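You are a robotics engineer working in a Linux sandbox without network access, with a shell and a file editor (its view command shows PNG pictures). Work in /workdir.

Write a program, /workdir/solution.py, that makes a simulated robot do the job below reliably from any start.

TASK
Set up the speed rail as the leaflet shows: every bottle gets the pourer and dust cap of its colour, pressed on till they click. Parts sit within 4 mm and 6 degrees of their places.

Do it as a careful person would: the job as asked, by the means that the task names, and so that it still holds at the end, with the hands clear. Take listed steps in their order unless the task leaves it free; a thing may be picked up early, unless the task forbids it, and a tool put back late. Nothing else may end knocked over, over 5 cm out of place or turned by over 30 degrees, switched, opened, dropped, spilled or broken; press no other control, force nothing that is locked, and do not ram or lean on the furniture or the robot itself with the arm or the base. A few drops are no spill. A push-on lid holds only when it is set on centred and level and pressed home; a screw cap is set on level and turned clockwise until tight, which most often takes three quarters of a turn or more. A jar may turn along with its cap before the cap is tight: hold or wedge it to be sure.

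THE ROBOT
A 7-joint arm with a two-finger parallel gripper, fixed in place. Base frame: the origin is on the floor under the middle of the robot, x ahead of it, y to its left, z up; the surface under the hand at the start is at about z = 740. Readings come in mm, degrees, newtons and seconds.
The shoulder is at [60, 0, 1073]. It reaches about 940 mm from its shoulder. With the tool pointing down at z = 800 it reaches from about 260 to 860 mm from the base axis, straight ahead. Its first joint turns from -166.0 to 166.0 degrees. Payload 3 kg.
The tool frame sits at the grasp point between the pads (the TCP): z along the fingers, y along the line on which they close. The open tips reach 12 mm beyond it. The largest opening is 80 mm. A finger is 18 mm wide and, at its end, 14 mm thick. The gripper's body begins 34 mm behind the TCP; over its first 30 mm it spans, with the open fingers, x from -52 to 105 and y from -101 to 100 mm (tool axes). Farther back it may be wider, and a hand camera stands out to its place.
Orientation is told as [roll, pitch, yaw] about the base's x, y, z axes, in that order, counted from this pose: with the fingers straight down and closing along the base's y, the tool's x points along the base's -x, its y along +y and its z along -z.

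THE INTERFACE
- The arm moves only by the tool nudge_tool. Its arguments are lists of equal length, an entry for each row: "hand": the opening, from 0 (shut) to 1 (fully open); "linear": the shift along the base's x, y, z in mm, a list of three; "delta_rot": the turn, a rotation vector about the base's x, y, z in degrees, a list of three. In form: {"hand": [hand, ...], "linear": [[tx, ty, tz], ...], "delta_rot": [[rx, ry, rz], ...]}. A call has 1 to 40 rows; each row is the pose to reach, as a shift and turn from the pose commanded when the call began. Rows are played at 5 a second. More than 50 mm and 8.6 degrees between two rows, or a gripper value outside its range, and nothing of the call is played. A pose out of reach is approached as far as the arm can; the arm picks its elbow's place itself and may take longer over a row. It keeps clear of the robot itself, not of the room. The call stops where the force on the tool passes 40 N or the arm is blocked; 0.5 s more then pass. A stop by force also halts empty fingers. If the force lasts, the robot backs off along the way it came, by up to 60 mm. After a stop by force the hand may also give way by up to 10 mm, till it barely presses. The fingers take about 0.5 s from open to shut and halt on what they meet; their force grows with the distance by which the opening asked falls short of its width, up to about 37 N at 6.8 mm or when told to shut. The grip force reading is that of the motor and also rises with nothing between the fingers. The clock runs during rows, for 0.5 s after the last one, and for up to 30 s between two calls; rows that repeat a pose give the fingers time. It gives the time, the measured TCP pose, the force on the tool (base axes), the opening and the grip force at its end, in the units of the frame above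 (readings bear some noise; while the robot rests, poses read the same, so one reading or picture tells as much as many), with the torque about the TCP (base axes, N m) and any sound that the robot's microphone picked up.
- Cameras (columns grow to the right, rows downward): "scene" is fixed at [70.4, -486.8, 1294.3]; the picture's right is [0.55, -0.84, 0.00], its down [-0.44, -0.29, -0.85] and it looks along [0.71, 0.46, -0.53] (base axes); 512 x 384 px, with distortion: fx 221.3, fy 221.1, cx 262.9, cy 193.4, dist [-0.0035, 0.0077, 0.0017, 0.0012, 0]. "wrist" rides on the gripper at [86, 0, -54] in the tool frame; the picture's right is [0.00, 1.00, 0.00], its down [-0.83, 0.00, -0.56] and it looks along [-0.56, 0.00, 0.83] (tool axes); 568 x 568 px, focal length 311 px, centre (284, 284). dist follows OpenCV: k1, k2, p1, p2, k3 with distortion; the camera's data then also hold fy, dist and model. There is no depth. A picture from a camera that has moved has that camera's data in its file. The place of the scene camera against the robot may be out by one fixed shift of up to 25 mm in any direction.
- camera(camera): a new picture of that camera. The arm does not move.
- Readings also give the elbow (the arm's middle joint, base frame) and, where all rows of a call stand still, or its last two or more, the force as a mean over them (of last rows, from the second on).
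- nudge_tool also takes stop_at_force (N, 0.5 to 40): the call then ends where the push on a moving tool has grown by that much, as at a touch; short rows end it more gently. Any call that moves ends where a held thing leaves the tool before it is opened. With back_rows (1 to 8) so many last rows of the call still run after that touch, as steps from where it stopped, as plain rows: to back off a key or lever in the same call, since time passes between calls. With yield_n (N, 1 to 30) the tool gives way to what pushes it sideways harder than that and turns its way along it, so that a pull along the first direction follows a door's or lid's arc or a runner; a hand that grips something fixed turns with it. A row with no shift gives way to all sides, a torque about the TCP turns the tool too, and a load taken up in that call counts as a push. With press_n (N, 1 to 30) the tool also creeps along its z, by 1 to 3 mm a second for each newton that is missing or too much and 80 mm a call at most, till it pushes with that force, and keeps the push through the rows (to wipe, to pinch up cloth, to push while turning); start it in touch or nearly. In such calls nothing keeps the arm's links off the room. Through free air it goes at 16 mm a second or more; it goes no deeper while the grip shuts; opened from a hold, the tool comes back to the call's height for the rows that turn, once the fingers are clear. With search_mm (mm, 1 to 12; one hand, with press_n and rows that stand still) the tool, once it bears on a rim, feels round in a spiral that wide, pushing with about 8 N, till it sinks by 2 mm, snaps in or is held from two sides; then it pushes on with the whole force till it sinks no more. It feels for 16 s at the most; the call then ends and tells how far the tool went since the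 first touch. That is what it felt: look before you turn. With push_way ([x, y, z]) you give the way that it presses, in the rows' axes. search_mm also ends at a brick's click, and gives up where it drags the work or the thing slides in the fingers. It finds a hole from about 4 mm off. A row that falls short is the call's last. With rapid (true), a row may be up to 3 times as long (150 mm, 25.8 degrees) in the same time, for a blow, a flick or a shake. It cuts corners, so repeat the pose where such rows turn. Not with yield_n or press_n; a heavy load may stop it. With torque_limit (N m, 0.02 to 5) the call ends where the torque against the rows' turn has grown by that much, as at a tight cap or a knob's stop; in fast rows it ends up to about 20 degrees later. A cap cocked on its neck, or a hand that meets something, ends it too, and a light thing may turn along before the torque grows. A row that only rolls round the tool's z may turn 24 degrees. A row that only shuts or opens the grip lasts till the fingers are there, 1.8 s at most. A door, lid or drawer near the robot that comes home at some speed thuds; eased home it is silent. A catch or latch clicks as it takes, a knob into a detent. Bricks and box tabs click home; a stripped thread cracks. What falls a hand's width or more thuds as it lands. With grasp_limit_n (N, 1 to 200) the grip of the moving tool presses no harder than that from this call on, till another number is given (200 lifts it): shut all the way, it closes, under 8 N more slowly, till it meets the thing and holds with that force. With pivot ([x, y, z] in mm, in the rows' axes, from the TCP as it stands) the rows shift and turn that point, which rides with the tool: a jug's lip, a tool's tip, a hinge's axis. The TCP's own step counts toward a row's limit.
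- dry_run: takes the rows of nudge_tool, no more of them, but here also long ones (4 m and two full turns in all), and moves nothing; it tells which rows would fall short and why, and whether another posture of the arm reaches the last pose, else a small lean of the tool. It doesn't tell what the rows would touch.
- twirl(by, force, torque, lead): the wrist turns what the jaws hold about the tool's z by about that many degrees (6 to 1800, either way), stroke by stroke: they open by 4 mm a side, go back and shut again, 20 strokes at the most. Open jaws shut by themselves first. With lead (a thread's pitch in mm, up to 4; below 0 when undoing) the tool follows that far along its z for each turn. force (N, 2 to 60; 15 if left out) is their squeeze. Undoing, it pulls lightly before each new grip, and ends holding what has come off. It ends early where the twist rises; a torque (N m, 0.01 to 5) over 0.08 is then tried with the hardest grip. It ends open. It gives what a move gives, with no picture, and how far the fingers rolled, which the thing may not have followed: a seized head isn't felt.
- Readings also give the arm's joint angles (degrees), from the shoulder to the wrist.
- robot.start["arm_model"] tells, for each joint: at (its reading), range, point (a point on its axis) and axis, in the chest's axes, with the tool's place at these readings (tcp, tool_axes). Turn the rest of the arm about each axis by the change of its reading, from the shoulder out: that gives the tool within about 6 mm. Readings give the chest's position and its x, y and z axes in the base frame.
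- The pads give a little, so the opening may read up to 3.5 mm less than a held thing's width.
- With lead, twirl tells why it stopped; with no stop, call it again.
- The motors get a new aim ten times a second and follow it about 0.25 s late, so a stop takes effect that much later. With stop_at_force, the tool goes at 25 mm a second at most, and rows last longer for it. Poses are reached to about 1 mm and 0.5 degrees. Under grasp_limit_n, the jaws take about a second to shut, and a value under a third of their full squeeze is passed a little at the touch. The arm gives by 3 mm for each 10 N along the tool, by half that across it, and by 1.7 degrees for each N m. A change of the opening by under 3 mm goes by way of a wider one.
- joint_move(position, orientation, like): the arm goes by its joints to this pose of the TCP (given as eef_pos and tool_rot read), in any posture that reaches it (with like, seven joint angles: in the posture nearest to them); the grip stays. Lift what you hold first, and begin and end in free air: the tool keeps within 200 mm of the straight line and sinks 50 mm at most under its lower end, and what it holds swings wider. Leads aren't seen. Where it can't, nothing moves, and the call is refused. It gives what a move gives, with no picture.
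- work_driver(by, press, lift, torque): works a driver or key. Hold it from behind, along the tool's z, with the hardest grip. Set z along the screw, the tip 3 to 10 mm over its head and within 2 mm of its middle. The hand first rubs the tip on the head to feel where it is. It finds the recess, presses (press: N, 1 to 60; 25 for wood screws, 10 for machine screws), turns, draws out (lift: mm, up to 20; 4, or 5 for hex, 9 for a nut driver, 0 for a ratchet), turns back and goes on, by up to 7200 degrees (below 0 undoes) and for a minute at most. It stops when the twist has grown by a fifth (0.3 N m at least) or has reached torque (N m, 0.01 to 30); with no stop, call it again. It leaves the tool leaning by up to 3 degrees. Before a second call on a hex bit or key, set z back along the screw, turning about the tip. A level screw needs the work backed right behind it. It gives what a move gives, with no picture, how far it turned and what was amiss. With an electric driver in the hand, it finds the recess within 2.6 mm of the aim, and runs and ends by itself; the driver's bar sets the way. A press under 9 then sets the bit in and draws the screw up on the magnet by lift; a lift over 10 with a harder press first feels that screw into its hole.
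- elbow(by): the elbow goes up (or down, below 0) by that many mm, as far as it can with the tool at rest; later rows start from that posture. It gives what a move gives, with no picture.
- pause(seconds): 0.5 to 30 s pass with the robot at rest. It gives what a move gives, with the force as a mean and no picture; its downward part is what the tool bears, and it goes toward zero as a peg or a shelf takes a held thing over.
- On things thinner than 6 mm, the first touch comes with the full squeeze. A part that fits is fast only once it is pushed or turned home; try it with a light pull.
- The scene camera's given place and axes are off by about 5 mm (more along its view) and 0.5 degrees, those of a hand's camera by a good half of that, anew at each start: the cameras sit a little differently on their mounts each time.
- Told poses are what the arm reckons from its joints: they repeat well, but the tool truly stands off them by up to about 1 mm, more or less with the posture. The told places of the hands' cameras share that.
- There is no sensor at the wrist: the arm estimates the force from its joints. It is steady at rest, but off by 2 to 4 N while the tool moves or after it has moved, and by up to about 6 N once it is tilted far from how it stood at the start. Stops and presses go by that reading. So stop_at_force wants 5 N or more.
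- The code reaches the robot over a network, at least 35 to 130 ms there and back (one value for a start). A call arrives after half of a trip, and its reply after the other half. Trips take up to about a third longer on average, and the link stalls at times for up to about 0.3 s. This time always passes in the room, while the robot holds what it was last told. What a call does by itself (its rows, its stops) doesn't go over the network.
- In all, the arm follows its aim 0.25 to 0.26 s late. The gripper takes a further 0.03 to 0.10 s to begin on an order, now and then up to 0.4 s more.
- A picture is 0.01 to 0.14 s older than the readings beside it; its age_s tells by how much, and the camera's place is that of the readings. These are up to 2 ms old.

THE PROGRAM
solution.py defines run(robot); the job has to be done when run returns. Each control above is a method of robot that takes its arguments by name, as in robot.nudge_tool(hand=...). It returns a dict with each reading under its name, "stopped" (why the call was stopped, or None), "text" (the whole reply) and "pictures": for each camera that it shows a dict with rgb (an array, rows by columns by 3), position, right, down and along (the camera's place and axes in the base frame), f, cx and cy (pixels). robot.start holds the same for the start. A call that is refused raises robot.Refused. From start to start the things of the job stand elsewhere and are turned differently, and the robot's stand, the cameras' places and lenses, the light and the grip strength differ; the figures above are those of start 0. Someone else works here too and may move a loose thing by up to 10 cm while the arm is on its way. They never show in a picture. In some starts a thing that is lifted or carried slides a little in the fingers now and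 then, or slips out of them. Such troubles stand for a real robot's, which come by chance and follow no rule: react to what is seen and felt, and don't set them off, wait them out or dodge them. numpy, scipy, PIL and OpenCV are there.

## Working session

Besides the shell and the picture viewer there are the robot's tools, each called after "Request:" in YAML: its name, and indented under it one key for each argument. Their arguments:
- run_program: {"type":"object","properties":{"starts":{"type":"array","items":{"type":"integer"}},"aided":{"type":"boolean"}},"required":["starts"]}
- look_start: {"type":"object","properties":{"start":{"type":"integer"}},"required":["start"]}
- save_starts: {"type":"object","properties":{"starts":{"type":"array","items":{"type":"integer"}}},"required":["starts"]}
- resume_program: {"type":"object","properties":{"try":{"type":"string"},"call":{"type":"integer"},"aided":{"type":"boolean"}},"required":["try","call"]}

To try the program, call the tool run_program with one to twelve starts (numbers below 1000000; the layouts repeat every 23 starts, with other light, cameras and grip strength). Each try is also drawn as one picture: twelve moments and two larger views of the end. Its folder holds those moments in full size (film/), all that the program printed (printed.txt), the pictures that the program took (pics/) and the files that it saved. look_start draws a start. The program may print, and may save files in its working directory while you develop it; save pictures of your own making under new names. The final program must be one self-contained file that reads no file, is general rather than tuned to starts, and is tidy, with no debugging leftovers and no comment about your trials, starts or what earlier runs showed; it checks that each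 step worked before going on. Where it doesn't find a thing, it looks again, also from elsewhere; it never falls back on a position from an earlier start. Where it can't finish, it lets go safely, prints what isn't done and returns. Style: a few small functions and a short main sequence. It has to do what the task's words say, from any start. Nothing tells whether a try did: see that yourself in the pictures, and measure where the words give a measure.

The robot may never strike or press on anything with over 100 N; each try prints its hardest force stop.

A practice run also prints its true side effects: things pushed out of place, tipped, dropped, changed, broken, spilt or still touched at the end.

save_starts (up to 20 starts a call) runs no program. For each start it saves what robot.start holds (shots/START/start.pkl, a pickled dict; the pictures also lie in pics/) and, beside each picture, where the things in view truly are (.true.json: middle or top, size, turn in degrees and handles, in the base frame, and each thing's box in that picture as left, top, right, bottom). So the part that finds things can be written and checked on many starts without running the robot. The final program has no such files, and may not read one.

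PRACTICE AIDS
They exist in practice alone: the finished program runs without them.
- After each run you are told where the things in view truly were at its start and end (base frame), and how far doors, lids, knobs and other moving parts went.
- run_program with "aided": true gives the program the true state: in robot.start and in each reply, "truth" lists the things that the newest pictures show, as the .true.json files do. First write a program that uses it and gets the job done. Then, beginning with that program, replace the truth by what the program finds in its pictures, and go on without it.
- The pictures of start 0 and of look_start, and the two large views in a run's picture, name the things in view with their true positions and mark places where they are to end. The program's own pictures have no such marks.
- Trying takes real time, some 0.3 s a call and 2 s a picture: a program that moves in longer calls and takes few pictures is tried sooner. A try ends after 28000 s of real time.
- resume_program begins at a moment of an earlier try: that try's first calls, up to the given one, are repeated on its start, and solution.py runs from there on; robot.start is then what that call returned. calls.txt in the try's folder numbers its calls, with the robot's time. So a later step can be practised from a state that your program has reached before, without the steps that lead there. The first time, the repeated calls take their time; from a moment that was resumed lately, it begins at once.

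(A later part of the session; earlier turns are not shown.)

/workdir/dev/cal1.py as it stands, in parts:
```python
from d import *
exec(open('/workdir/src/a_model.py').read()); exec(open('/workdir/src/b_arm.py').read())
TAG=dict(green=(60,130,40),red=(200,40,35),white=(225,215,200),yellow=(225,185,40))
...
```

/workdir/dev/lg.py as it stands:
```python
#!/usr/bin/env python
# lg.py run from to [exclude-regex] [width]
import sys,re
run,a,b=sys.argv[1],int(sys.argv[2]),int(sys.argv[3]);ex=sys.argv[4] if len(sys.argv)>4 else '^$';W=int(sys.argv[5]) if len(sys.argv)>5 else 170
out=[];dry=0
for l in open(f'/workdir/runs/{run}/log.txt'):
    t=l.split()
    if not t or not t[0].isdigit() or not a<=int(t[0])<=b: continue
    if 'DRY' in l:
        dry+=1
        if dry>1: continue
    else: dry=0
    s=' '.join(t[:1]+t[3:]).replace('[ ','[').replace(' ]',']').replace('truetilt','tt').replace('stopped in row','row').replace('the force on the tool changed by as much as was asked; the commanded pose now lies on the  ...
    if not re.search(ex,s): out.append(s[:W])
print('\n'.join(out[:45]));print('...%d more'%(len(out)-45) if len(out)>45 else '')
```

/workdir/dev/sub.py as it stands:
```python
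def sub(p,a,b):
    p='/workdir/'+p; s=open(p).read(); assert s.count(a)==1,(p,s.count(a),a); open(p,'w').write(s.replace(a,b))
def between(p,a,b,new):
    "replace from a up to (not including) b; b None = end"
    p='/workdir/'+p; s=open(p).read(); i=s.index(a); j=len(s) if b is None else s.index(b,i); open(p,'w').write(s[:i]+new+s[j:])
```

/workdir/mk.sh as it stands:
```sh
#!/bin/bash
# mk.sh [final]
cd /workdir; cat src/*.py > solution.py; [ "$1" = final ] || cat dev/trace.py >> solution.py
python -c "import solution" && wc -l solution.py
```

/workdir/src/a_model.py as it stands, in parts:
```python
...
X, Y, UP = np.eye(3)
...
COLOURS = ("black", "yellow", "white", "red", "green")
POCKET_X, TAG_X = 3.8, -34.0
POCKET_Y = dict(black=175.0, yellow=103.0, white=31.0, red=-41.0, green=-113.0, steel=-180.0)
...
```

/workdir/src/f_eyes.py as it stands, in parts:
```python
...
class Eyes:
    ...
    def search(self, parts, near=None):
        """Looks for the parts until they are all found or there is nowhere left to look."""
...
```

```bash
cd /workdir && cat src/e_plan.py src/f_eyes.py
```

```text
# ---------------------------------------------------------------- planning how to move a part

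# Where the pads may pinch each shape: (height, cost). Costs from ASIDE_ONLY on are too loose for seating it.
ASIDE_ONLY = 40
PINCHES = {BOTTLE: [(129.5, 0), (86, 40), (74, 40), (60, 40), (40, 55), (22, 65), (10, 75)],
           POURER: [(28.5, 0), (25.5, 2), (44, 45), (9, 60)],
           CAP: [(24, 0), (19, 2), (12, 40), (5, 55)],
           JIGGER: [(68, 0), (54, 3), (35, 40), (77, 40), (10, 50)]}
EASY = {True: 35, False: 70}  # the cost up to which a move is easy, for an upright part and a lying one
EXTRA_MOVE = 20  # the cost of one more move as such
CREEP_LEVER, SWING_LEVER = 33, 40  # with its weight farther to the side, a bottle creeps or swings between the pads
ALL_ROUND = frame(turn(np.arange(0, 360, 7.5)[:, None] * UP), np.zeros(3))
FINGER_BALLS = sum(len(box_balls(*box, radius)) for box, radius in zip(hand_boxes(0), (3, 3, 5, 5, 5, 5)))


@dataclass(eq=False)
class Hold:
    """A way to hold a shape: the tool's pose beside the upright shape, which may be turned about its axis."""
    pose: np.ndarray
    width: float
    widest: float
    cost: float
    scoop: bool = False  # a scoop fits only the shape as it lies


@dataclass
class Stance:
    """A pose of the tool at a part, and how far the fingers open there."""
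    cost: float = np.inf
    pose: np.ndarray = None
    opening: int = 0


@dataclass
class Move:
    """How a part gets to a goal; the cost is infinite if there is no way."""
    cost: float = np.inf
    part: Part = None
    goal: Part = None
    hold: Hold = None
    pick: Stance = None
    drop: Stance = None

    def __bool__(self):
        return bool(self.cost < np.inf)


def pinches(shape):
    """Holds with the pads on either side of the axis, the fingers at each slant to it, the plainest first."""
    for (height, cost), slant, shallow in product(PINCHES[shape], sorted(range(-140, 141, 10), key=abs), (0, 3, 5.5)):
        rotation, across = turn(slant * Y) @ TOOL_DOWN, abs(np.sin(np.radians(slant)))
        pose = frame(rotation, height * UP - 3 * rotation[:, 2] + shallow * np.sign(slant) * X)
        x, _, z = apply(pose, grid(range(-9, 10), [0], range(-6, 13))).T
        width = 2 * np.sqrt(np.max(shape.radius_at(z) ** 2 - x ** 2))
        balls = hand_balls(round(width))
        balls = balls[balls[:, 3] > 3]
        room = min((shape.distance(apply(pose, balls[:, :3]), -drop * UP, UP) - balls[:, 3]).min() for drop in (0, 10))
        weakness = 3 + max(50 - height, 0) / 5 if shape is BOTTLE else 1.5
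        if room > 2.5 and (across > 0.4 or not shallow):
            yield Hold(pose, width, 2 * shape.radius_at(np.arange(z.min(), shape.length)).max(), cost + weakness * shallow)


def scoops(shape):
    """Rough holds, askew or end to end, that get a small lying part out of a corner."""
    axis = heading(0, shape.rises[0])
    lying = Part(shape, "", shape.depth(axis) * UP - 0.45 * shape.length * axis * (1, 1, 0), axis)
    for yaw, pitch, aside, tips in product(range(0, 360, 20), range(-45, 46, 15), (0, -5, 5), (3, 6)):
        rotation = tool_rotation(pitch * Y, yaw)
        ends = lying.skin @ rotation[:, 1]
        pads = (ends.max() + ends.min()) / 2 * rotation[:, 1] + aside * heading(yaw) + (tips + 9 * abs(rotation[2]).sum()) * UP
        pose = inv(lying.pose) @ frame(rotation, pads - 3 * rotation[:, 2])
        yield Hold(pose, 10, np.ptp(ends), 70 + 2 * abs(aside) + tips + 20 * abs(rotation[0, 1]), scoop=True)


@cache
def holds(shape):
    return [*pinches(shape), *(scoops(shape) if shape in (POURER, CAP) else ())]


def lever(poses, part):
    """How far to the side of the fingers a bottle's weight hangs."""
    return norm((poses[..., :3, 3] - part.foot - 56 * part.axis)[..., :2], axis=-1) * (part.shape is BOTTLE)


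def all_round(hold, part):
    """The tool's poses for this hold all round the part, and what each costs by the tool's lean and the load's lever."""
    poses = part.pose @ (ALL_ROUND[:not part.upright] if hold.scoop else ALL_ROUND) @ hold.pose
    lean, skew, load = between(poses[:, :3, 2], -UP), abs(poses[:, 2, 1]), lever(poses, part)
    usable = (lean < 76) & (skew < 0.45)
    return poses[usable], (lean / 6 + lean ** 2 / 250 + 40 * skew + load / 3 + 70 * (load > SWING_LEVER))[usable]


def best_stance(arm, hold, part, others):
    """The easiest of the ways round the part that leave room for the hand and the arm."""
    def room(balls, parts=others):
        return np.min(arm.world.distance(apply(poses, balls[:, :3]), parts) - balls[:, 3], 1, initial=99)

    def crowding(room, least, scale):
        return np.where(room > least, scale / np.clip(room, least, 12 * least) - scale / 12 / least, np.inf)

    def finger_cost(balls):  # at a price, the fingers may graze a fixture, though not a loose part
        left = room(balls)
        return np.minimum(crowding(left, 1.2, 25), np.where((left > -2) & (left == room(balls, [])), 45 - 15 * np.minimum(left, 1.2), np.inf))

    poses, cost = all_round(hold, part)
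    cost = cost + crowding(room(hand_balls(0)[FINGER_BALLS:]), 3, 100)
    poses, cost = poses[cost < np.inf], cost[cost < np.inf]
    openings = round(hold.widest) + np.array([16, 8, 5])
    fingers = np.array([finger_cost(hand_balls(opening)[:FINGER_BALLS]) for opening in openings]) + [[0], [6], [20]]
    cost, openings = cost + fingers.min(0), openings[fingers.argmin(0)]
    poses, openings, cost = (values[cost < np.inf] for values in (poses, openings, cost))
    if not len(poses):
        return Stance()
    wrist, joints = arm.wrist_clearance(poses, others)
    twist = abs(wrap(lean_and_yaw(poses)[1] - bearing(poses[:, :3, 3])))
    cost = cost + crowding(wrist, 5, 100) + crowding(joints, 5, 100) + twist / 30
    for failed in arm.failed:
        cost += 40 * ((norm((poses - failed)[:, :3, 3], axis=1) < 70) & (norm((poses - failed)[:, :3, :3], axis=(1, 2)) < 0.6))
    return Stance(cost.min(), poses[cost.argmin()], openings[cost.argmin()])


class Site:
    """A part in some pose among other parts, and the best stance that each hold has there."""

    def __init__(self, arm, part, others):
        self.part, self.stance = part, cache(lambda hold: best_stance(arm, hold, part, others))
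        self.least_cost = cache(lambda hold: np.min(all_round(hold, part)[1], initial=np.inf))

    @property
    def in_reach(self):
        return any(self.stance(hold).cost < np.inf for hold in holds(self.part.shape))


def plan_move(start, end):
    """The easiest way to pick a part up at one site and to let go of it at another."""
    best, part, goal = Move(), start.part, end.part
    usable = [hold for hold in holds(part.shape) if hold.cost < ASIDE_ONLY or not goal.done]
    for least, hold in sorted(((hold.cost + start.least_cost(hold) + end.least_cost(hold), hold) for hold in usable), key=first):
        if least >= best.cost - 5:
            break
        pick = start.stance(hold)
        if hold.cost + pick.cost >= best.cost or (goal.upright and lever(pick.pose, part) > CREEP_LEVER):
            continue
        if (cost := hold.cost + pick.cost + end.stance(hold).cost) < best.cost:
            best = Move(cost, part, goal, hold, pick, end.stance(hold))
    return best


def others_by_then(world, part):
    """The other parts as they will be when the turn of this one comes."""
    before = [] if part.shape is BOTTLE else STEPS[:STEPS.index(part.shape) + 1]
    return [world.seated(other) if other.shape in before else other for other in world.placed([part])]


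def plan_direct(arm, part, others):
    return plan_move(Site(arm, part, others), Site(arm, arm.world.seated(part), others))


def spare_spots(world, part):
    """A few roomy spots on the table in front of the board, within easy reach, the best first."""
    spots = apply(world.bench, grid(range(-320, -225 - int(part.shape.length / 3), 15), range(-460, 461, 20), [TABLE]))
    taken = np.vstack([other.skin for other in world.placed()])
    room = norm((spots[:, None] - taken)[..., :2], axis=2).min(1) - part.shape.length / 2
    cost = abs(norm(spots[:, :2], axis=1) - 480) / 4 + norm(spots - part.foot, axis=1) / 25 - np.minimum(room, 90)
    for _ in range(5):
        spot = spots[cost.argmin()]
        cost[norm(spots - spot, axis=1) < 100] = np.inf
        yield spot


def poses_on(world, part, spot):
    """Ways to leave the part on a spot: standing and, unless it stands now, lying with its top away from the robot."""
    shape = part.shape
    lying = [] if part.upright else heading(bearing(spot) + np.arange(-110, 111, 55), shape.rises[0])
    return [part.at(world.resting(shape, spot + (shape.middle - shape.length / 2) * axis, axis), axis) for axis in [UP, *lying]]


def plan_aside(arm, part):
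    """A move to a spare spot, from which the part will be easy to seat, at once or after it has been stood up."""
    world, best, lowest = arm.world, Move(), np.inf
    now, then = world.placed([part]), others_by_then(world, part)
    start, seat = Site(arm, part, now), Site(arm, world.seated(part), then)
    for spot in spare_spots(world, part) if start.in_reach else ():
        standing, *lying = (Site(arm, goal, then) for goal in poses_on(world, part, spot))
        from_standing = plan_move(standing, seat).cost
        for site in (standing, *lying):
            move = plan_move(start, Site(arm, site.part, now))
            if move.cost + from_standing >= lowest:
                continue
            onward = min(plan_move(site, seat).cost, plan_move(site, standing).cost + EXTRA_MOVE + from_standing)
            if move.cost + onward < lowest:
                best, lowest = move, move.cost + onward
        if lowest < best.cost + EASY[part.upright] + EXTRA_MOVE:
            break
    return best


def plan_clearing(arm, part, movable, depth=2):
    """A move that sets the part aside or, if it is hemmed in, one of the movable parts that is in its way."""
    def free_without(*gone):
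        return Site(arm, part, world.placed([part, *gone, *(rider for other in gone for rider in world.riders(other))])).in_reach

    world, movable = arm.world, [other for other in movable if other is not part]
    gaps = [(norm((part.skin - other.middle)[:, :2], axis=1).min(), other) for other in movable]
    near = [other for gap, other in sorted(gaps, key=lambda pair: (pair[1].done, pair[0])) if gap < 220]
    move = plan_aside(arm, part)
    if move or not depth or free_without() or not free_without(*near):
        return move
    for other in [other for other in near if free_without(other)] + near:
        move = move or plan_clearing(arm, other, movable, depth - 1)
    return move


def plan_seating(arm, part):
    """The next move toward seating the part: straight to its seat if that is easy, else by way of a spare spot."""
    others = arm.world.placed([part])
    direct = plan_direct(arm, part, others)
    if direct.cost < EASY[part.upright] + 25 * part.moves:
        return direct
    detour = plan_aside(arm, part) if direct else plan_clearing(arm, part, [other for other in others if not other.done])
    return detour if detour.cost + EXTRA_MOVE < direct.cost else direct


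def plan_turn(arm, bottle, by):
    """The hold, the first stance and the last pose for turning a bottle in its pocket, as far as there is room."""
    site, seat = Site(arm, bottle, arm.world.placed([bottle])), arm.world.seated(bottle)
    angles = np.linspace(-by / 2, by / 2, 13) + abs(by) / 9  # the last joint has more room to the left
    for share, hold in product((1, 0.5, 0.25, 0.1), holds(BOTTLE)):
        if hold.cost < ASIDE_ONLY and (stance := site.stance(hold)).cost < np.inf:
            arc = frame(turn(share * angles[:, None] * UP), bottle.foot) @ shifted(stance.pose, -bottle.foot)
            if np.min(arm.clearance(arc, stance.opening)) > 1:
                return hold, Stance(0, arc[0], stance.opening), shifted(arc[-1], seat.foot - bottle.foot)
    raise Trouble(f"there is no room to turn the {bottle}")


def will_be_hemmed_in(arm, part):
    """Whether the bottles in the rail will make it much harder to get at the part."""
    later = plan_direct(arm, part, others_by_then(arm.world, part)).cost
    return later > EASY[part.upright] and later >= plan_direct(arm, part, []).cost + 15


# ---------------------------------------------------------------- looking

CLEARLY_THERE = 0.4  # the least likeness of a part in close views


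class Eyes:
    """Takes the wrist camera to where it sees well, and keeps the world up to date."""

    def __init__(self, arm):
        self.arm, self.world, self.correction = arm, arm.world, np.eye(4)

    def snap(self):
        return View(self.arm.robot.camera(camera="wrist")["pictures"]["wrist"], self.correction, self.arm.reply["grip_width"])

    def view_from(self, pose):
        """A view from this pose of the tool, if the arm gets there."""
        with suppress(Trouble):
            if self.arm.twisted:
                self.arm.unwind()
            if self.arm.try_travel(pose):
                return self.snap()
        return None

    def view_poses(self, point, distance):
        """Tool poses that have the point in the clear part of the picture, the camera's places, and what each costs."""
        yaw, pitch, across, up, farther = grid((-80, -40, 0, 40, 80, 120), range(-35, 40, 18), (-27, 0, 27), (-3, 12, 27), (0, 50, 110)).T
        rotation = tool_rotation(pitch[:, None] * Y, yaw + bearing(point))
        sight = unit(np.c_[np.tan(np.radians(np.c_[across, -up])), np.ones(len(up))]) @ CAMERA_MOUNT[:3, :3].T
        eyes = point - (distance + farther)[:, None] * np.einsum("nij,nj->ni", rotation, sight)
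        cost = abs(yaw) / 12 + abs(pitch) / 6 + abs(across) / 9 + abs(up - 12) / 6 + farther / 6
        return frame(rotation, eyes - rotation @ CAMERA_MOUNT[:3, 3]), eyes, cost

    def look(self, point, sides, distance, part=None):
        """Views of the point from as near to these directions as the arm gets."""
        poses, eyes, cost = self.view_poses(point, distance)
        room, joints = self.arm.clearance(poses)
        cost += 1000 * ((room < 22) | (joints < 12)) - 4 * np.clip(self.world.in_sight(point, eyes, part), -12, 12)
        views = []
        for side in sides:
            apart = np.min([between(unit(eyes - point), unit(view.pose[:3, 3] - point)) for view in views], 0, initial=36)
            for k in np.argsort(cost + 0.8 * between(unit(eyes - point), side) - 1.5 * apart)[:5]:
                if cost[k] < 900 and (view := self.view_from(poses[k])):
                    views.append(view)
                    break
        return views

    def look_closely(self, part, point):
        sides = heading(bearing(-point) + np.array([80, 0, -80]), np.array([64, 52, 64]))
        return self.look(point, sides, 150 + 0.6 * part.shape.length, part)

    def find_bench(self):
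        """Finds the rail and the leaflet, and on the rail's marks how the camera truly sits. Gives views of the whole table."""
        arm, world, views = self.arm, self.world, []
        for side in (15, 45, -15, 75, -45, 30, 0):
            arm.unwind(side)
            views.append(self.snap())
            grey, bench = max(guess_bench(views[-1]), key=first, default=(0, None))
            if grey > 0.7:
                break
        else:
            raise Trouble("the rail is not in sight")
        world.bench, world.leaflet = bench, find_leaflet(views, bench)
        for yaw, pitch, roll in ((0, -10, 0), (70, 20, 0), (0, 10, 25), (-70, 20, 0), (0, 10, -25), (0, 35, 0)):
            rotation = tool_rotation((roll, pitch, 0), bearing(bench[:3, 0]) + yaw)
            if view := self.view_from(frame(rotation, apply(bench, (-70, 50, RAIL_TOP)) - rotation @ apply(CAMERA_MOUNT, (0, -50, 355)))):
                views.append(view)
        views += self.sweep()
        self.correction, world.bench = calibrate(views, bench)
        views = [View(view.picture, self.correction, view.opening) for view in views]
        world.leaflet, world.unknown = find_leaflet(views, world.bench), 0
        return views

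    def sweep(self, shift=0):
        """Views of the whole table."""
        views = []
        for x, y in [(-190, y) for y in (-420, -140, 140, 420)] + [(110, y) for y in (420, 140, -140, -420)]:
            point = apply(self.world.bench, (x + shift, y + shift, BOARD))
            views += self.look(point, heading(bearing(-point) + shift + np.array([75, -75]), 68), 340)
        return views

    def survey(self):
        """Finds the bench and, roughly, all the parts."""
        find_parts(self.world, self.find_bench(), self.world.parts)

    def measure(self, part):
        """Looks closely at where the part is thought to be; tells whether it is there."""
        centre = part.foot + part.shape.length / 2 * part.axis
        views = self.look_closely(part, centre)
        finds = [settle(views, guess) for _, guess in [(1, part), *guess_poses(self.world, views, part, centre)]]
        if self.world.host(part):  # unlike what goes in a pocket, it cannot be inside the rail's outline
            finds = [find for find in finds if self.world.has_room(find[1], [])]
        score, found = max(finds, key=first, default=(0, None))
        if len(views) > 1 and score > CLEARLY_THERE and has_its_colour(views, found):
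            part.foot, part.axis = found.foot, found.axis
            return True
        return False

    def tours(self, near):
        """Sets of views for a search: round a place, all over the table, along the rail and over the table again."""
        if near is not None:
            sides = heading(bearing(-near) + np.array([130, 60, 0, -60, -130]), np.array([66, 66, 48, 66, 66]))
            yield self.look(near * (1, 1, 0) + BOARD * UP, sides, 270)
        with suppress(Trouble):
            self.arm.unwind()
        yield self.sweep(40)
        sides = heading(bearing(-self.world.bench[:3, 0]), np.array([40, 70, 100]))
        yield [view for point in apply(self.world.bench, grid([0], range(-149, 212, 72), [RAIL_TOP])) for view in self.look(point, sides, 230)]
        yield self.sweep(-40)

    def search(self, parts, near=None):
        """Looks for the parts until they are all found or there is nowhere left to look."""
        for views in self.tours(near):
            find_parts(self.world, views, parts)
            for part in parts:
                if part.foot is not None and not self.measure(part):
                    part.foot = None
            parts = [part for part in parts if part.foot is None]
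            if not parts:
                return

    def locate(self, part):
        if not self.measure(part):
            self.search([part], near=part.foot)

    def locate_all(self, parts):
        missing = [part for part in parts if part.foot is None]
        if missing:
            self.search(missing)
        for part in sorted((part for part in parts if part not in missing), key=lambda part: bearing(part.foot)):
            self.locate(part)

    def look_after_mishap(self, part, where):
        """Finds a part again that may have fallen at this place, and the loose ones that it may have hit."""
        self.arm.robot.pause(seconds=3)
        seated = self.world.seated(part)
        if part.foot is None and norm((where - seated.foot)[:2]) < 25:
            part.foot, part.axis = seated.foot + 5 * UP, UP
        if part.foot is None:
            self.search([part], near=where)
        else:
            self.locate(part)
        for other in self.world.placed([part]):
            if not other.done and norm((other.middle - where)[:2]) < 70 + part.shape.length:
                self.locate(other)

    def confirm(self, part, within):
        """Tells from one picture whether the part is still this near to where it was."""
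        view = self.snap()
        score, found = fit_pose([view], part, lambda rows: (part.middle + rows @ [X, Y], np.tile(part.axis, (len(rows), 1))), (1.5, 1.5))
        return score > 0.3 and norm(found.foot - part.foot) < within

    def follow_hold(self, may_swing):
        """Looks whether the held part has slid in the fingers, and notes where it now is."""
        slid = slid_in_hand(self.snap(), self.arm.held, may_swing)
        self.arm.held = slid or self.arm.held
        return bool(slid)

    def check_seat(self, part, clicked=False):
        """Looks at the part's seat from the front of the rail and notes whether it sits there. Gives the views."""
        goal, front = self.world.seated(part), bearing(-self.world.bench[:3, 0])
        views = self.look(goal.middle, heading(front + np.array([40, 0, -40]), 35), 130 + 0.7 * part.shape.length, part)
        score, found = settle(views, goal)
        seen = score > CLEARLY_THERE - 0.1 and norm(found.foot - goal.foot) < 3.5 and between(found.axis, UP) < 5
        if seen:
            part.foot, part.axis = found.foot, found.axis
        part.done = bool(seen or clicked)
        return views
```

```bash
cd /workdir && cat dev/odd.sh; cat dev/trace.py; grep -n -i "40 N\|force on\|passed" runs/023_start108/log.txt | head; ls runs/023_start108
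```

```text
#!/bin/bash
# odd.sh run-prefix starts... : only the unusual lines of the logs
p=$1; shift
for s in "$@"; do echo == $s; /workdir/dev/lg.py ${p}_start$s 0 9000 "elbow.*None F|DRY|carry_out.*cost [0-9]\+[0-9]?[0-9]\+|carry_out.*SEAT|measure = .* True|check_seat = .* True|confirm = True|take =|label_b|lower =|slid_in_hand = prior [^S]*$|snap F|joint_move|find_bench|pause|left the tool" 180; done


# ======== development tracing (never part of the final file)
import pickle as _pickle, time as _time, traceback as _tb
np.set_printoptions(precision=1, suppress=True, linewidth=200)
_S = dict(truth={}, n=0, pics=[], arm=None, depth=0, t=0)
_NAME = dict(black='rum', yellow='pineapple', white='syrup', red='bitter', green='lime')
def _log(*a): print('%4d %5.0f %4.0f' % (_S['n'], _S['t'], _time.process_time()), ' ' * _S['depth'], *a, file=_S['f'], flush=True)
def _tname(p): return 'short jigger' if p.shape is JIGGER else f'small {_NAME[p.colour]} bottle' if p.shape is BOTTLE else str(p)
def _err(p):
    if p is None or p.foot is None: return 'nowhere'
    w = _S['arm'].world; s = f'{apply(inv(w.bench), p.foot)} tilt {between(p.axis, UP):.1f}'
    t = _S['truth'].get(_tname(p))
    return s + (f" ERR {p.foot + p.axis * p.shape.length / 2 - t['centre']} truetilt {t['tilt']} yaw {t['yaw']}" if t else '')
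class _Robot:
    def __init__(s, r): s.r, s.start, s.Refused = r, r.start, r.Refused
    def __getattr__(s, k):
        def call(**kw):
            rep = getattr(s.r, k)(**kw); _S['n'] += 1; _S['t'] = rep.get('t', _S['t'])
            if k == 'camera':
                _S['truth'].update({t['name']: t for t in rep.get('truth', [])}); p = rep['pictures'][kw['camera']]; a = _S['arm']
                _S['pics'].append(dict(p, rgb=cv2.imencode('.png', p['rgb'])[1], n=_S['n'], tag=_S.get('tag'), truth=rep.get('truth'), opening=a.reply['grip_width'], pose=a.pose,
                                       held=a.held and (str(a.held), a.held.foot, a.held.axis), parts=[(str(q), q.foot, q.axis, q.done) for q in a.world.parts]))
            elif k == 'dry_run':
                if 'fall short' in rep['text']: _log('DRY', rep['text'].split('(', 1)[-1][:70].replace('\n', ' '), np.round(_S['arm'].reply['joint angles']))
            elif (rep['stopped'] and 'as was asked' not in rep['stopped']) or rep.get('heard') or 'press_n' in kw or 'out of reach' in rep['text'] and k != 'elbow' or k not in ('nudge_tool', 'elbow'):
                _log('>', k, {a: b for a, b in kw.items() if a not in ('hand', 'linear', 'delta_rot', 'like', 'position', 'orientation')}, 'STOP' if rep['stopped'] else '', (rep['stopped'] or '')[:110], rep.get('heard'), 'F', rep['wrist_force'], 'w', rep['grip_width'], 'at', rep['eef_pos'], rep['text'].split('\n')[0][:300] if 'press_n' in kw else '')
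            return rep
        return call
def _wrap(owner, name, before=None, after=None):
    g = owner if isinstance(owner, dict) else None
    f = g.get(name) if g else getattr(owner, name, None)
    if f is None: return
    def w(*a, **k):
        if before: _log(name, before(*a, **k))
        _S['depth'] += 1; old = _S.get('tag'); _S['tag'] = name + ' ' + ' '.join(str(x) for x in a if isinstance(x, Part))
        try: r = f(*a, **k)
        except Exception as e:
            if not getattr(e, 'told', 0): _log('EXC', name, repr(e)); e.told = 1
            raise
        finally: _S['depth'] -= 1; _S['tag'] = old
        if after and (txt := after(r, *a, **k)): _log(name, '=', txt)
        return r
    g.__setitem__(name, w) if g else setattr(owner, name, w)
def _desc(m):
    if not m: return 'NONE'
    h = m.hold; sl = np.degrees(np.arctan2(-h.pose[0, 2], -h.pose[2, 2])); q = h.pose[:3, 3] + 3 * h.pose[:3, 2]
    return f"{m.part} -> {'SEAT' if m.goal.done else _err(m.goal).split(' ERR')[0]} " + 'h%.0f sl%.0f off%.1f cost %.0f+%.0f+%.0f lean %.0f op %d' % (q[2], sl, abs(q[0]), h.cost, m.pick.cost, m.drop.cost, between(m.pick.pose[:3, 2], -UP), m.pick.opening)
def _q(a): return f"q {np.round(a.reply['joint angles']).astype(int)}"
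_G = globals()
_wrap(Arm, '__init__', after=lambda r, s, *a: _S.update(arm=s))
_wrap(Eyes, '__init__', after=lambda r, s, *a: _S.update(eyes=s))
_wrap(Eyes, 'find_bench', after=lambda r, s: f"{len(r)} {s.world.bench[:3, 3]} {s.correction[:3, 3]} leaflet {(inv(s.world.bench) @ s.world.leaflet)[:3, 3]}")
_wrap(Eyes, 'measure', after=lambda r, s, p, *a: f"{p} {r} {max(_S.pop('sc', [0])):.2f} {_err(p)}")
_wrap(Eyes, 'search', before=lambda s, ps, near=None: [str(p) for p in ps])
_wrap(Eyes, 'confirm', after=lambda r, s, p, *a: f"{r} {_S['fit'][0]:.2f} {_S['fit'][1].foot - p.foot}")
_wrap(Eyes, 'check_seat', after=lambda r, s, p, *g: f"{p} {p.done} {max(_S.pop('sc', [0])):.2f} {_err(p)}")
_wrap(_G, 'find_parts', after=lambda r, w, v, ps, *a: [str(p) for p in ps if p.foot is None])
_wrap(_G, 'carry_out', before=lambda a, e, m: _desc(m))
_wrap(_G, 'carry')
_wrap(_G, 'put_away', before=lambda *a: '')
_wrap(_G, 'press_on')
_wrap(_G, 'plan_seating', after=lambda r, a, p: '' if r else f'NO PLAN {p}')
_wrap(_G, 'take', after=lambda r, a, p, h, st: f"w {a.reply['grip_width']} of {h.width:.1f} F {a.reply['finger_force']} {_q(a)}")
_wrap(_G, 'slid_in_hand', after=lambda r, v, h, *a: f"prior {_err(h.moved(_S['arm'].pose)).split('tilt', 1)[1]}" + (f" SLID {r.foot - h.foot} swing {swing(h.axis, r.axis)[1]:.1f} | fit {_err(r.moved(_S['arm'].pose)).split('tilt', 1)[1]}" if r else ''))
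_wrap(_G, 'lower', after=lambda r, a, *x: f"{r:.1f} F {a.reply['wrist_force']}")
_wrap(_G, 'label_bearing', after=lambda r, v, b: str(r))
def _spy(name, note):
    f = _G[name]
    def w(*a, **k):
        r = f(*a, **k); note(r); return r
    _G[name] = w
_spy('settle', lambda r: _S.setdefault('sc', []).append(r[0]) if not _S['tag'].startswith('find_parts') else None)
_spy('fit_pose', lambda r: _S.update(fit=r))
_run = run
def run(robot):
    _S['f'] = open('log.txt', 'w')
    try: _run(_Robot(robot))
    except Exception: _log(_tb.format_exc()); print(_tb.format_exc()[-400:])
    w = _S['arm'].world; _log('END', [str(p) for p in w.parts if not p.done])
    _pickle.dump(dict(shots=_S['pics'], bench=w.bench, leaflet=w.leaflet, C=_S['eyes'].correction), open('shots.pkl', 'wb'))
125: 547   746   74    > nudge_tool {} STOP stopped in row 1: the force on the tool passed its limit at 40 N (the readings are from after the stop); the c None F [1.0, -0.1, -0.6] w 26.3 at [742.7, 339.3, 891.5] 
139: 597   823   77     > nudge_tool {'stop_at_force': 14} STOP stopped in row 17: the force on the tool changed by as much as was asked; the commanded pose now lies on the r snap F [0.2, -1.2, -2.2] w 28.8 at [536.6, 544.5, 912.2] 
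147: 622   864   78     > nudge_tool {'stop_at_force': 14} STOP stopped in row 17: the force on the tool changed by as much as was asked; the commanded pose now lies on the r snap F [-0.2, 0.2, 0.3] w 28.8 at [587.3, 492.8, 913.0] 
179: 720  1004   83     > nudge_tool {'stop_at_force': 14} STOP stopped in row 17: the force on the tool changed by as much as was asked; the commanded pose now lies on the r snap F [-1.0, 0.9, 0.5] w 16.6 at [536.9, 542.4, 941.3] 
211: 821  1150   88     > nudge_tool {'stop_at_force': 14} STOP stopped in row 17: the force on the tool changed by as much as was asked; the commanded pose now lies on the r snap F [-0.8, -0.7, -0.1] w 16.9 at [741.4, 339.4, 940.5] 
calls.txt
film
film.png
log.txt
pics
printed.txt
shots.pkl
solution.py
```

```bash
cd /workdir && sed -n 112,134p runs/023_start108/log.txt | cut -c1-260; grep -E "^ *54[4-9]" runs/023_start108/calls.txt | cut -c1-300; echo; for r in runs/02[123]_start*; do grep -h "check_seat = .* bottle True" $r/log.txt | sed -E 's/.*check_seat = //' | cut -c1-130; done | head -150 > /tmp/cs.txt; wc -l /tmp/cs.txt; head -20 /tmp/cs.txt
```

```text
 495   672   72   label_bearing = 222
 501   681   73   take = w 25.2 of 26.4 F 30.8 q [ 44  47 -16  76  14  58  36]
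 504   684   73   lower = -2.0 F [-0.1, -0.4, 1.6]
 516   696   73   check_seat = red bottle True 0.65 [  3.4 -42.2 758. ] tilt 0.0 ERR [ 0.9 -0.3  0.5] truetilt 0 yaw -44.0
 516   696   73   label_bearing = 225
 516   696   73  carry_out green bottle -> SEAT h130 sl-0 off0.0 cost 0+1+2 lean 0 op 43
 520   700   73   confirm = True 0.59 [-0.3 -0.1  0. ]
 522   705   73   take = w 25.6 of 26.4 F 30.3 q [62 35 -6 96  4 48 12]
 524   706   73    slid_in_hand = prior  0.0 ERR [-1.1  0.7  0.5] truetilt 0 yaw -137.0
 527   716   74    slid_in_hand = prior  0.0 ERR [-0.7 -0.   0.5] truetilt 0 yaw 173.0
 528   719   74   lower = -1.0 F [-0.1, 0.7, 1.9]
 541   735   74   check_seat = green bottle True 0.67 [   3.5 -115.3  759. ] tilt 0.6 ERR [ 0.5 -1.   1.5] truetilt 0 yaw 173.0
 541   735   74   label_bearing = 58
 547   746   74    > nudge_tool {} STOP stopped in row 1: the force on the tool passed its limit at 40 N (the readings are from after the stop); the c None F [1.0, -0.1, -0.6] w 26.3 at [742.7, 339.3, 891.5] 
 547   746   74   take = w 26.3 of 26.4 F 31.3 q [ 41  55 -24  65  21  66  85]
 550   754   74   lower = -2.0 F [0.5, 0.9, 2.3]
 563   768   75   check_seat = green bottle True 0.60 [   4.3 -112.6  758. ] tilt 0.0 ERR [1.3 0.6 0.5] truetilt 0 yaw -20.0
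 563   768   75   label_bearing = 251
 568   776   75   take = w 25.9 of 26.4 F 31.1 q [ 34  51 -11  68  10  61  12]
 571   780   75   lower = -2.0 F [-1.4, -0.5, 2.8]
 584   796   75   check_seat = green bottle True 0.64 [   2.1 -114.6  759.5] tilt 0.3 ERR [-0. -2.  2.] truetilt 0 yaw -46.0
 584   796   75   label_bearing = 223
 584   796   76  carry_out black pourer -> SEAT h28 sl60 off0.0 cost 0+11+30 lean 9 op 46
544 742.0 s nudge_tool
545 743.0 s elbow
546 745.6 s nudge_tool
547 746.5 s nudge_tool
548 747.2 s nudge_tool
549 752.8 s nudge_tool

150 /tmp/cs.txt
black bottle True 0.63 [  3.7 175.7 758. ] tilt 0.0 ERR [-0.8  0.8  0.5] truetilt 0 yaw 131.0
black bottle True 0.63 [  2.9 175.4 758. ] tilt 0.0 ERR [-0.6  0.5  0.5] truetilt 0 yaw -87.0
yellow bottle True 0.65 [  3.5 102.6 758. ] tilt 0.0 ERR [-0.9  0.6  0.5] truetilt 0 yaw -149.0
yellow bottle True 0.65 [  4.  104.2 758. ] tilt 0.0 ERR [-0.5  0.2  0.5] truetilt 0 yaw -85.0
yellow bottle True 0.64 [  3.6 102.6 758. ] tilt 0.0 ERR [-0.9  0.6  0.5] truetilt 0 yaw -90.0
white bottle True 0.56 [  3.3  31.1 758. ] tilt 0.0 ERR [-1.1  0.1  0.5] truetilt 0 yaw -107.0
white bottle True 0.55 [  3.3  31.4 758. ] tilt 0.0 ERR [-1.1  0.4  0.5] truetilt 0 yaw -90.0
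red bottle True 0.66 [  3.8 -40.7 758. ] tilt 0.0 ERR [-0.6  0.4  0.5] truetilt 0 yaw -44.0
red bottle True 0.68 [  4. -41. 758.] tilt 0.0 ERR [-1.3 -0.   0.5] truetilt 0 yaw -92.0
red bottle True 0.68 [  4.1 -40.9 758. ] tilt 0.0 ERR [-0.2  0.2  0.5] truetilt 0 yaw -90.0
green bottle True 0.67 [   3.1 -114.   758. ] tilt 0.0 ERR [-1.2  1.1  0.5] truetilt 0 yaw 78.0
green bottle True 0.67 [   3.  -111.9  758. ] tilt 0.0 ERR [-0.3  1.2  0.5] truetilt 0 yaw -108.0
green bottle True 0.67 [   3.8 -112.9  758. ] tilt 0.0 ERR [-0.5  1.1  0.5] truetilt 0 yaw -89.0
black bottle True 0.59 [  4.3 175.5 758. ] tilt 0.0 ERR [0.9 0.  0.5] truetilt 0 yaw -74.0
black bottle True 0.58 [  3.9 175.7 758. ] tilt 0.0 ERR [1.5 0.2 0.5] truetilt 0 yaw -90.0
yellow bottle True 0.61 [  3.  102.9 758. ] tilt 0.0 ERR [ 0.7 -0.5  0.5] truetilt 0 yaw -149.0
yellow bottle True 0.62 [  4.2 102.9 758. ] tilt 0.0 ERR [ 0.8 -0.6  0.5] truetilt 0 yaw -85.0
yellow bottle True 0.64 [  3.7 102.8 758. ] tilt 0.0 ERR [ 0.4 -0.7  0.5] truetilt 0 yaw -89.0
white bottle True 0.52 [  3.5  31.3 758. ] tilt 0.0 ERR [ 0.2 -0.1  0.5] truetilt 0 yaw -133.0
white bottle True 0.53 [  3.4  31.2 758. ] tilt 0.0 ERR [ 0.1 -0.2  0.5] truetilt 0 yaw -88.0
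```

```bash
cd /workdir && cat src/d_find.py
```

```text
# ---------------------------------------------------------------- finding things in pictures

TAG_COLOURS = dict(green=(60, 130, 40), red=(200, 40, 35), white=(225, 215, 200), yellow=(225, 185, 40))
# How far round each bottle its name runs, and how far off the middle of the label it is printed.
NAME_ARCS = dict(black=(115, 0), yellow=(115, -2), white=(83, 0), red=(115, 0), green=(59, -2))


def guess_bench(view):
    """Frames that put the rail's red and green tags on blobs of those colours, each with how grey the rail then is."""
    def blobs(colour):
        _, _, stats, centres = cv2.connectedComponentsWithStats(np.uint8(view.tints[colour] > 127))
        return view.on_level(centres[1:][stats[1:, cv2.CC_STAT_AREA] > 20], RAIL_TOP)

    top = np.r_[grid([37], range(-205, 210, 15), [RAIL_TOP]), grid([-37, -20, 0, 20], range(-149, 212, 72), [RAIL_TOP])]
    for red, green, twist in product(blobs("red"), blobs("green"), (0, -2, 2, -4, 4)):
        if 60 < norm(red - green) < 85:
            rotation = turn((bearing(red - green) - 90 + twist) * UP)
            bench = frame(rotation, (red + green) / 2 - rotation @ (TAG_X, -77, RAIL_TOP))
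            yield view.tint("steel", view.project(apply(bench, top))[None]).mean() - abs(twist) / 300, bench


def landmarks():
    """The tags on the rail and the holes in the block: their places and how they look from above, 2 pixels a mm."""
    def pattern(cover, colour, ground):
        return np.float32(ground + np.clip(cover + 0.5, 0, 1)[..., None] * np.subtract(colour, ground))

    x, y = abs(np.mgrid[-15:16, -60:61] / 2)
    for colour, rgb in TAG_COLOURS.items():
        yield np.array([TAG_X, POCKET_Y[colour], RAIL_TOP]), pattern(np.minimum(5 - x, 24 - y), rgb, (85, 80, 78))
    for hole in BLOCK_HOLES:
        yield np.array(hole), pattern(9.25 - np.hypot(*np.mgrid[-26:27, -26:27] / 2), (30, 20, 10), (200, 150, 90))


def sight_landmarks(view, bench):
    """The place and the pixel of each landmark that the view shows clearly."""
    for place, pattern in landmarks():
        rows, columns = np.add(pattern.shape[:2], 80)
        patch = place + grid(range(rows), range(columns), [0]) / 2 - (rows // 2 / 2, columns // 2 / 2, 0)
        pixels = view.project(apply(bench, patch)).reshape(rows, columns, 2)
        fits = cv2.matchTemplate(np.float32(sample(view.rgb, pixels)), pattern, cv2.TM_CCOEFF_NORMED)
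        row, column = np.unravel_index(fits.argmax(), fits.shape)
        found = pixels[row:row + rows - 80, column:column + columns - 80]
        if fits.max() > 0.84 and sample(view.free, found).min() > 0.5:
            yield place, found[len(found) // 2, found.shape[1] // 2]


def calibrate(views, bench):
    """The camera's correction and the bench frame that explain the landmarks in all views."""
    sightings = [(inv(view.told), *sighting) for view in views for sighting in sight_landmarks(view, bench)]
    if len(sightings) < 20:
        raise Trouble("too little of the rail is in sight")
    to_told, places, pixels = map(np.array, zip(*sightings))

    def frames(numbers):
        return frame(turn(numbers[:3]), numbers[3:6]), bench @ frame(turn(numbers[6] * UP), (*numbers[7:], 0))

    def misses(numbers):
        correction, moved = frames(numbers)
        return (views[0].pixels(apply(inv(correction) @ to_told @ moved, places[:, None])[:, 0]) - pixels).ravel()

    fit = least_squares(misses, np.zeros(9), loss="soft_l1", f_scale=0.3)
    if np.median(abs(fit.fun)) > 1:
        raise Trouble("the pictures of the rail do not agree")
    return frames(fit.x)


def find_leaflet(views, bench):
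    """The frame of the leaflet's foot edge, where white paper borders on the wood."""
    def poses(numbers):
        return bench @ frame(turn(numbers[:, 2:] * UP) @ turn(30 * Y), numbers * (1, 1, 0) + TABLE * UP)

    def contrast(numbers, sharpness):
        gap, total = (14, 6, 2.5)[sharpness], 0
        for out, view in product((gap, -gap), views):
            border = np.r_[grid([0], range(-200, 201, 20), [-out]), grid([0], [-210 - out, 210 + out], range(10, 150, 15))]
            total -= out * view.tint("steel", view.project(apply(poses(numbers), border))).mean(1)
        return total

    tries = grid(range(110, 240, 10), range(-200, 201, 10), range(-12, 13, 4))
    return poses(climb(contrast, tries[contrast(tries, 0).argmax()], (6, 6, 2))[0][None])[0]


def views_of(world, views, part, point):
    """The nearest few of the views that show this point."""
    views = [view for view in views if sample(view.free, view.project(point + part.shape.radius * CORNERS)[None]).mean() > 0.7]
    views.sort(key=lambda view: norm(view.pose[:3, 3] - point))
    return [view for view in views if world.in_sight(point, view.pose[None, :3, 3], part)[0] > 0][:5]


def over_wood(world, view):
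    """A weight for each pixel: high where nothing is known to be but the bare table or board."""
    def corners(pose, box):
        return apply(pose, grid(*zip(*box)))

    fixtures = [(corners(world.bench, RAIL_BOX), 0.12), (corners(world.leaflet, LEAFLET_BOX), 0.12)]
    tags = [(corners(world.bench, np.add(TAG_BOX, POCKET_Y[colour] * Y)), 0.02) for colour in COLOURS]
    weight = np.ones_like(view.free)
    for points, share in fixtures + tags + [(part.skin, 0.02) for part in world.placed()]:
        if apply(inv(view.pose), points)[:, 2].min() > 10 or share > 0.1:
            cv2.fillConvexPoly(weight, cv2.convexHull(view.project(points).astype(np.int32)), share)
    return weight * view.free


def likely_spots(world, views, part):
    """Free spots of the table over which the views agree on the part's colour, the likeliest first."""
    xs, ys = range(-440, 370, 3), range(-720, 720, 3)
    flat, found = apply(world.bench, grid(xs, ys, [0])).reshape(len(xs), len(ys), 3), []
    for height in part.shape.shows_at:
        spots, agreed, seen = flat + (world.ground(flat) + height)[..., None] * UP, np.zeros(flat.shape[:2]), 0.7
        for view in views:
            pixels = view.project(spots)
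            weight = sample(over_wood(world, view), pixels)
            tint = np.maximum(view.tint(part.colour, pixels), view.tint("steel", pixels) / 2 * (part.shape is BOTTLE))
            agreed, seen = agreed + tint * weight, seen + weight
        blob = blur(agreed / seen, part.shape.radius / 6) - 0.7 * blur(agreed / seen, part.shape.radius / 2)
        peaks = (blob == ndimage.maximum_filter(blob, 5, mode="constant", cval=1)) & (blob > 0.03)
        free = world.distance(spots[peaks], world.placed([part])) > 0.4 * part.shape.radius
        found += zip(blob[peaks][free], spots[peaks][free])
    spots = []
    for _, spot in sorted(found, key=first, reverse=True):
        if all(norm((spot - other)[:2]) > 0.7 * part.shape.radius for other in spots):
            spots.append(spot)
    return spots[:8]


def fit_pose(views, part, poses, spread):
    """The best of a family of poses, each made from a row of numbers near zero: (likeness, part)."""
    numbers, score = climb(lambda rows, sharpness: likeness(views, part, *poses(rows), sharpness), np.zeros(len(spread)), spread)
    return score, part.at(*(values[0] for values in poses(numbers[None])))


def settle(views, guess):
    """Fits a roughly known pose to the views; its height and slope change only if that is clearly better."""
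    across, rise = turn(swing(UP, guess.axis)).T[:2], 90 - between(guess.axis, UP)

    def slid(rows):
        return guess.middle + rows * (1, 1, 0), heading(bearing(guess.axis) + np.degrees(rows[:, 2] / guess.shape.length), rise)

    def loose(rows):
        return level.middle + rows[:, :3], unit(level.axis + rows[:, 3:] @ across / guess.shape.length)

    score, level = fit_pose(views, guess, slid, (3, 3, 6))
    better, tilted = fit_pose(views, guess, loose, (2, 2, 3, 5, 5))
    return (better, tilted) if better > score + (0.06 if rise > 89 else 0.015) else (score, level)


def guess_poses(world, views, part, spot):
    """The best standing pose near this spot and the best lying ones, either way round, each after its likeness."""
    def best(axis, along):
        forward = heading(bearing(axis))
        spots = spot + grid(along, np.linspace(-0.4, 0.4, 5) * shape.radius) @ [forward, np.cross(UP, forward)]
        axes = np.tile(axis, (len(spots), 1))
        middles = world.resting(shape, spots, axes)
        scores = likeness(views, part, middles, axes, 0)
        return scores.max(), part.at(middles[scores.argmax()], axis)

    shape = part.shape
    shifts = shape.middle - np.arange(0.2 * shape.length, 0.75 * shape.length, 4.5)
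    lying = [best(heading(*angles), shifts) for angles in product(range(0, 360, 12), shape.rises)]
    one_way = max(lying, key=first)
    other_way = max((pair for pair in lying if pair[1].axis[:2] @ one_way[1].axis[:2] < 0), key=first)
    return best(UP, np.linspace(-0.4, 0.4, 5) * shape.radius), one_way, other_way


def recognise(world, views, part, spots):
    """The poses near these spots that look most like the part, each after its likeness."""
    guesses = []
    for spot in spots:
        near = views_of(world, views, part, spot)
        guesses += [(*guess, near) for guess in guess_poses(world, near[:4], part, spot)] if len(near) > 1 else []
    finds = [(*settle(near, guess), near) for _, guess, near in sorted(guesses, key=first)[-6:]]
    return [(score, found) for score, found, near in finds if has_its_colour(near, found)]


def find_parts(world, views, parts):
    """Gives each of these parts the pose that looks most like it; those that are not seen get none."""
    def turn_of(part):  # the things that are hardest to mistake come first
        return 3 if part.shape is not BOTTLE else dict(black=1, white=2).get(part.colour, 0)

    for part in parts:
        part.foot = None
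    for _, group in groupby(sorted(parts, key=turn_of), turn_of):
        finds = [(*find, part) for part in group for find in recognise(world, views, part, likely_spots(world, views, part))]
        for score, found, part in sorted(finds, key=first, reverse=True):
            if score > 0.25 and part.foot is None and world.has_room(found, world.placed()):
                part.foot, part.axis = found.foot, found.axis


def slid_in_hand(view, held, may_swing):
    """The held part's new pose in the tool frame, if it has clearly slid down or swung between the pads."""
    tool = view.told @ inv(CAMERA_MOUNT)
    down = unit(-tool[2, :3] * (1, 0, 1))

    def poses(rows):  # down, across, toward a pad, swing
        swung = turn(rows[:, 3:] * Y)
        return swung @ held.middle + abs(rows[:, :1]) * down + rows[:, 1:3] @ [np.cross(Y, down), Y], swung @ held.axis

    def fit(usual, share):
        def score(rows, sharpness):
            middles, axes = poses(rows)
            doubt = np.minimum(np.square(rows / usual), (2, 99, 99, 99)).sum(1) / 40
            return likeness([view], held, apply(tool, middles), axes @ tool[:3, :3].T, sharpness) - doubt

        return climb(score, np.zeros(4), np.multiply(usual, share))[::-1]

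    loose = (8, 1, 1, 30 if may_swing else 3)
    shares = (0.2, (0.6, 0.5, 0.5, 0.1), (2, 0.5, 0.5, 0.1), (0.2, 0.5, 0.5, 0.8))
    firm, _ = fit((1, 1, 1, 2), 0.7)
    best, numbers = max((fit(loose, share) for share in shares), key=first)
    return held.at(*(values[0] for values in poses(numbers[None]))) if best > max(firm + 0.1, 0.28) else None


def label_bearing(views, bottle):
    """The direction in which a standing bottle's label faces; where no view shows it, the middle of the hidden side."""
    angles, lettered = np.arange(360), np.zeros(360)
    band = bottle.foot + bottle.shape.radius * heading(angles) + np.arange(55, 66)[:, None, None] * bottle.axis
    for view in views:
        shade = np.log(np.maximum(sample(view.rgb, view.project(band)).mean(2), 60) + 25)
        strokes = ramp(np.sort(ndimage.black_tophat(shade, (1, 9)), 0)[-3], 0.1, 0.2)
        aside = abs(wrap(angles - bearing(view.pose[:3, 3] - bottle.foot)))
        clear = ramp(aside, 55, 40) * sample(view.free, view.project(band)).min(0)
        lettered += (ndimage.grey_closing(strokes, 15, mode="wrap") - 0.5) * clear + aside / 1e5
    usual, off_centre = NAME_ARCS[bottle.colour]
    fits = [width * ndimage.uniform_filter1d(lettered, width, mode="wrap") - 0.05 * abs(width - usual)
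            for width in range(usual - 14, usual + 15, 2)]
    return np.max(fits, 0).argmax() - off_centre
```

```bash
cd /workdir && grep -v "tilt 0.0" /tmp/cs.txt; python - <<'E'
import re,numpy as np
P=dict(black=175.0, yellow=103.0, white=31.0, red=-41.0, green=-113.0)
d=[]
for l in open('/tmp/cs.txt'):
    c=l.split()[0]; v=np.array(re.search(r'\[(.*?)\]',l).group(1).split(),float); d.append((v[0]-3.8,v[1]-P[c]))
d=np.array(d); r=np.hypot(*d.T); print(d.mean(0),d.std(0),np.percentile(r,[50,90,95,99,100]))
E
```

```text
white bottle True 0.59 [  2.7  31.  758.9] tilt 0.7 ERR [-0.2  0.3  1.4] truetilt 0 yaw -90.0
[-0.02866667  0.04333333] [0.57957877 0.64585   ] [0.71410852 1.3049859  1.48205082 1.88289249 2.18403297]
```

```bash
cd /workdir && python - <<'E'
import sys; sys.path.insert(0,'dev')
from sub import sub
sub('src/f_eyes.py','''        if seen:
            part.foot, part.axis = found.foot, found.axis
        part.done''','''        if seen:
            off = (found.foot - goal.foot) * (1, 1, 0)
            part.foot, part.axis = goal.foot + off / max(norm(off) / POCKET_PLAY, 1), UP
        part.done''')
sub('src/a_model.py','POCKET_X, TAG_X = 3.8, -34.0','POCKET_X, POCKET_PLAY, TAG_X = 3.8, 1.3, -34.0')
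E
./mk.sh
```

```text
1655 solution.py
```

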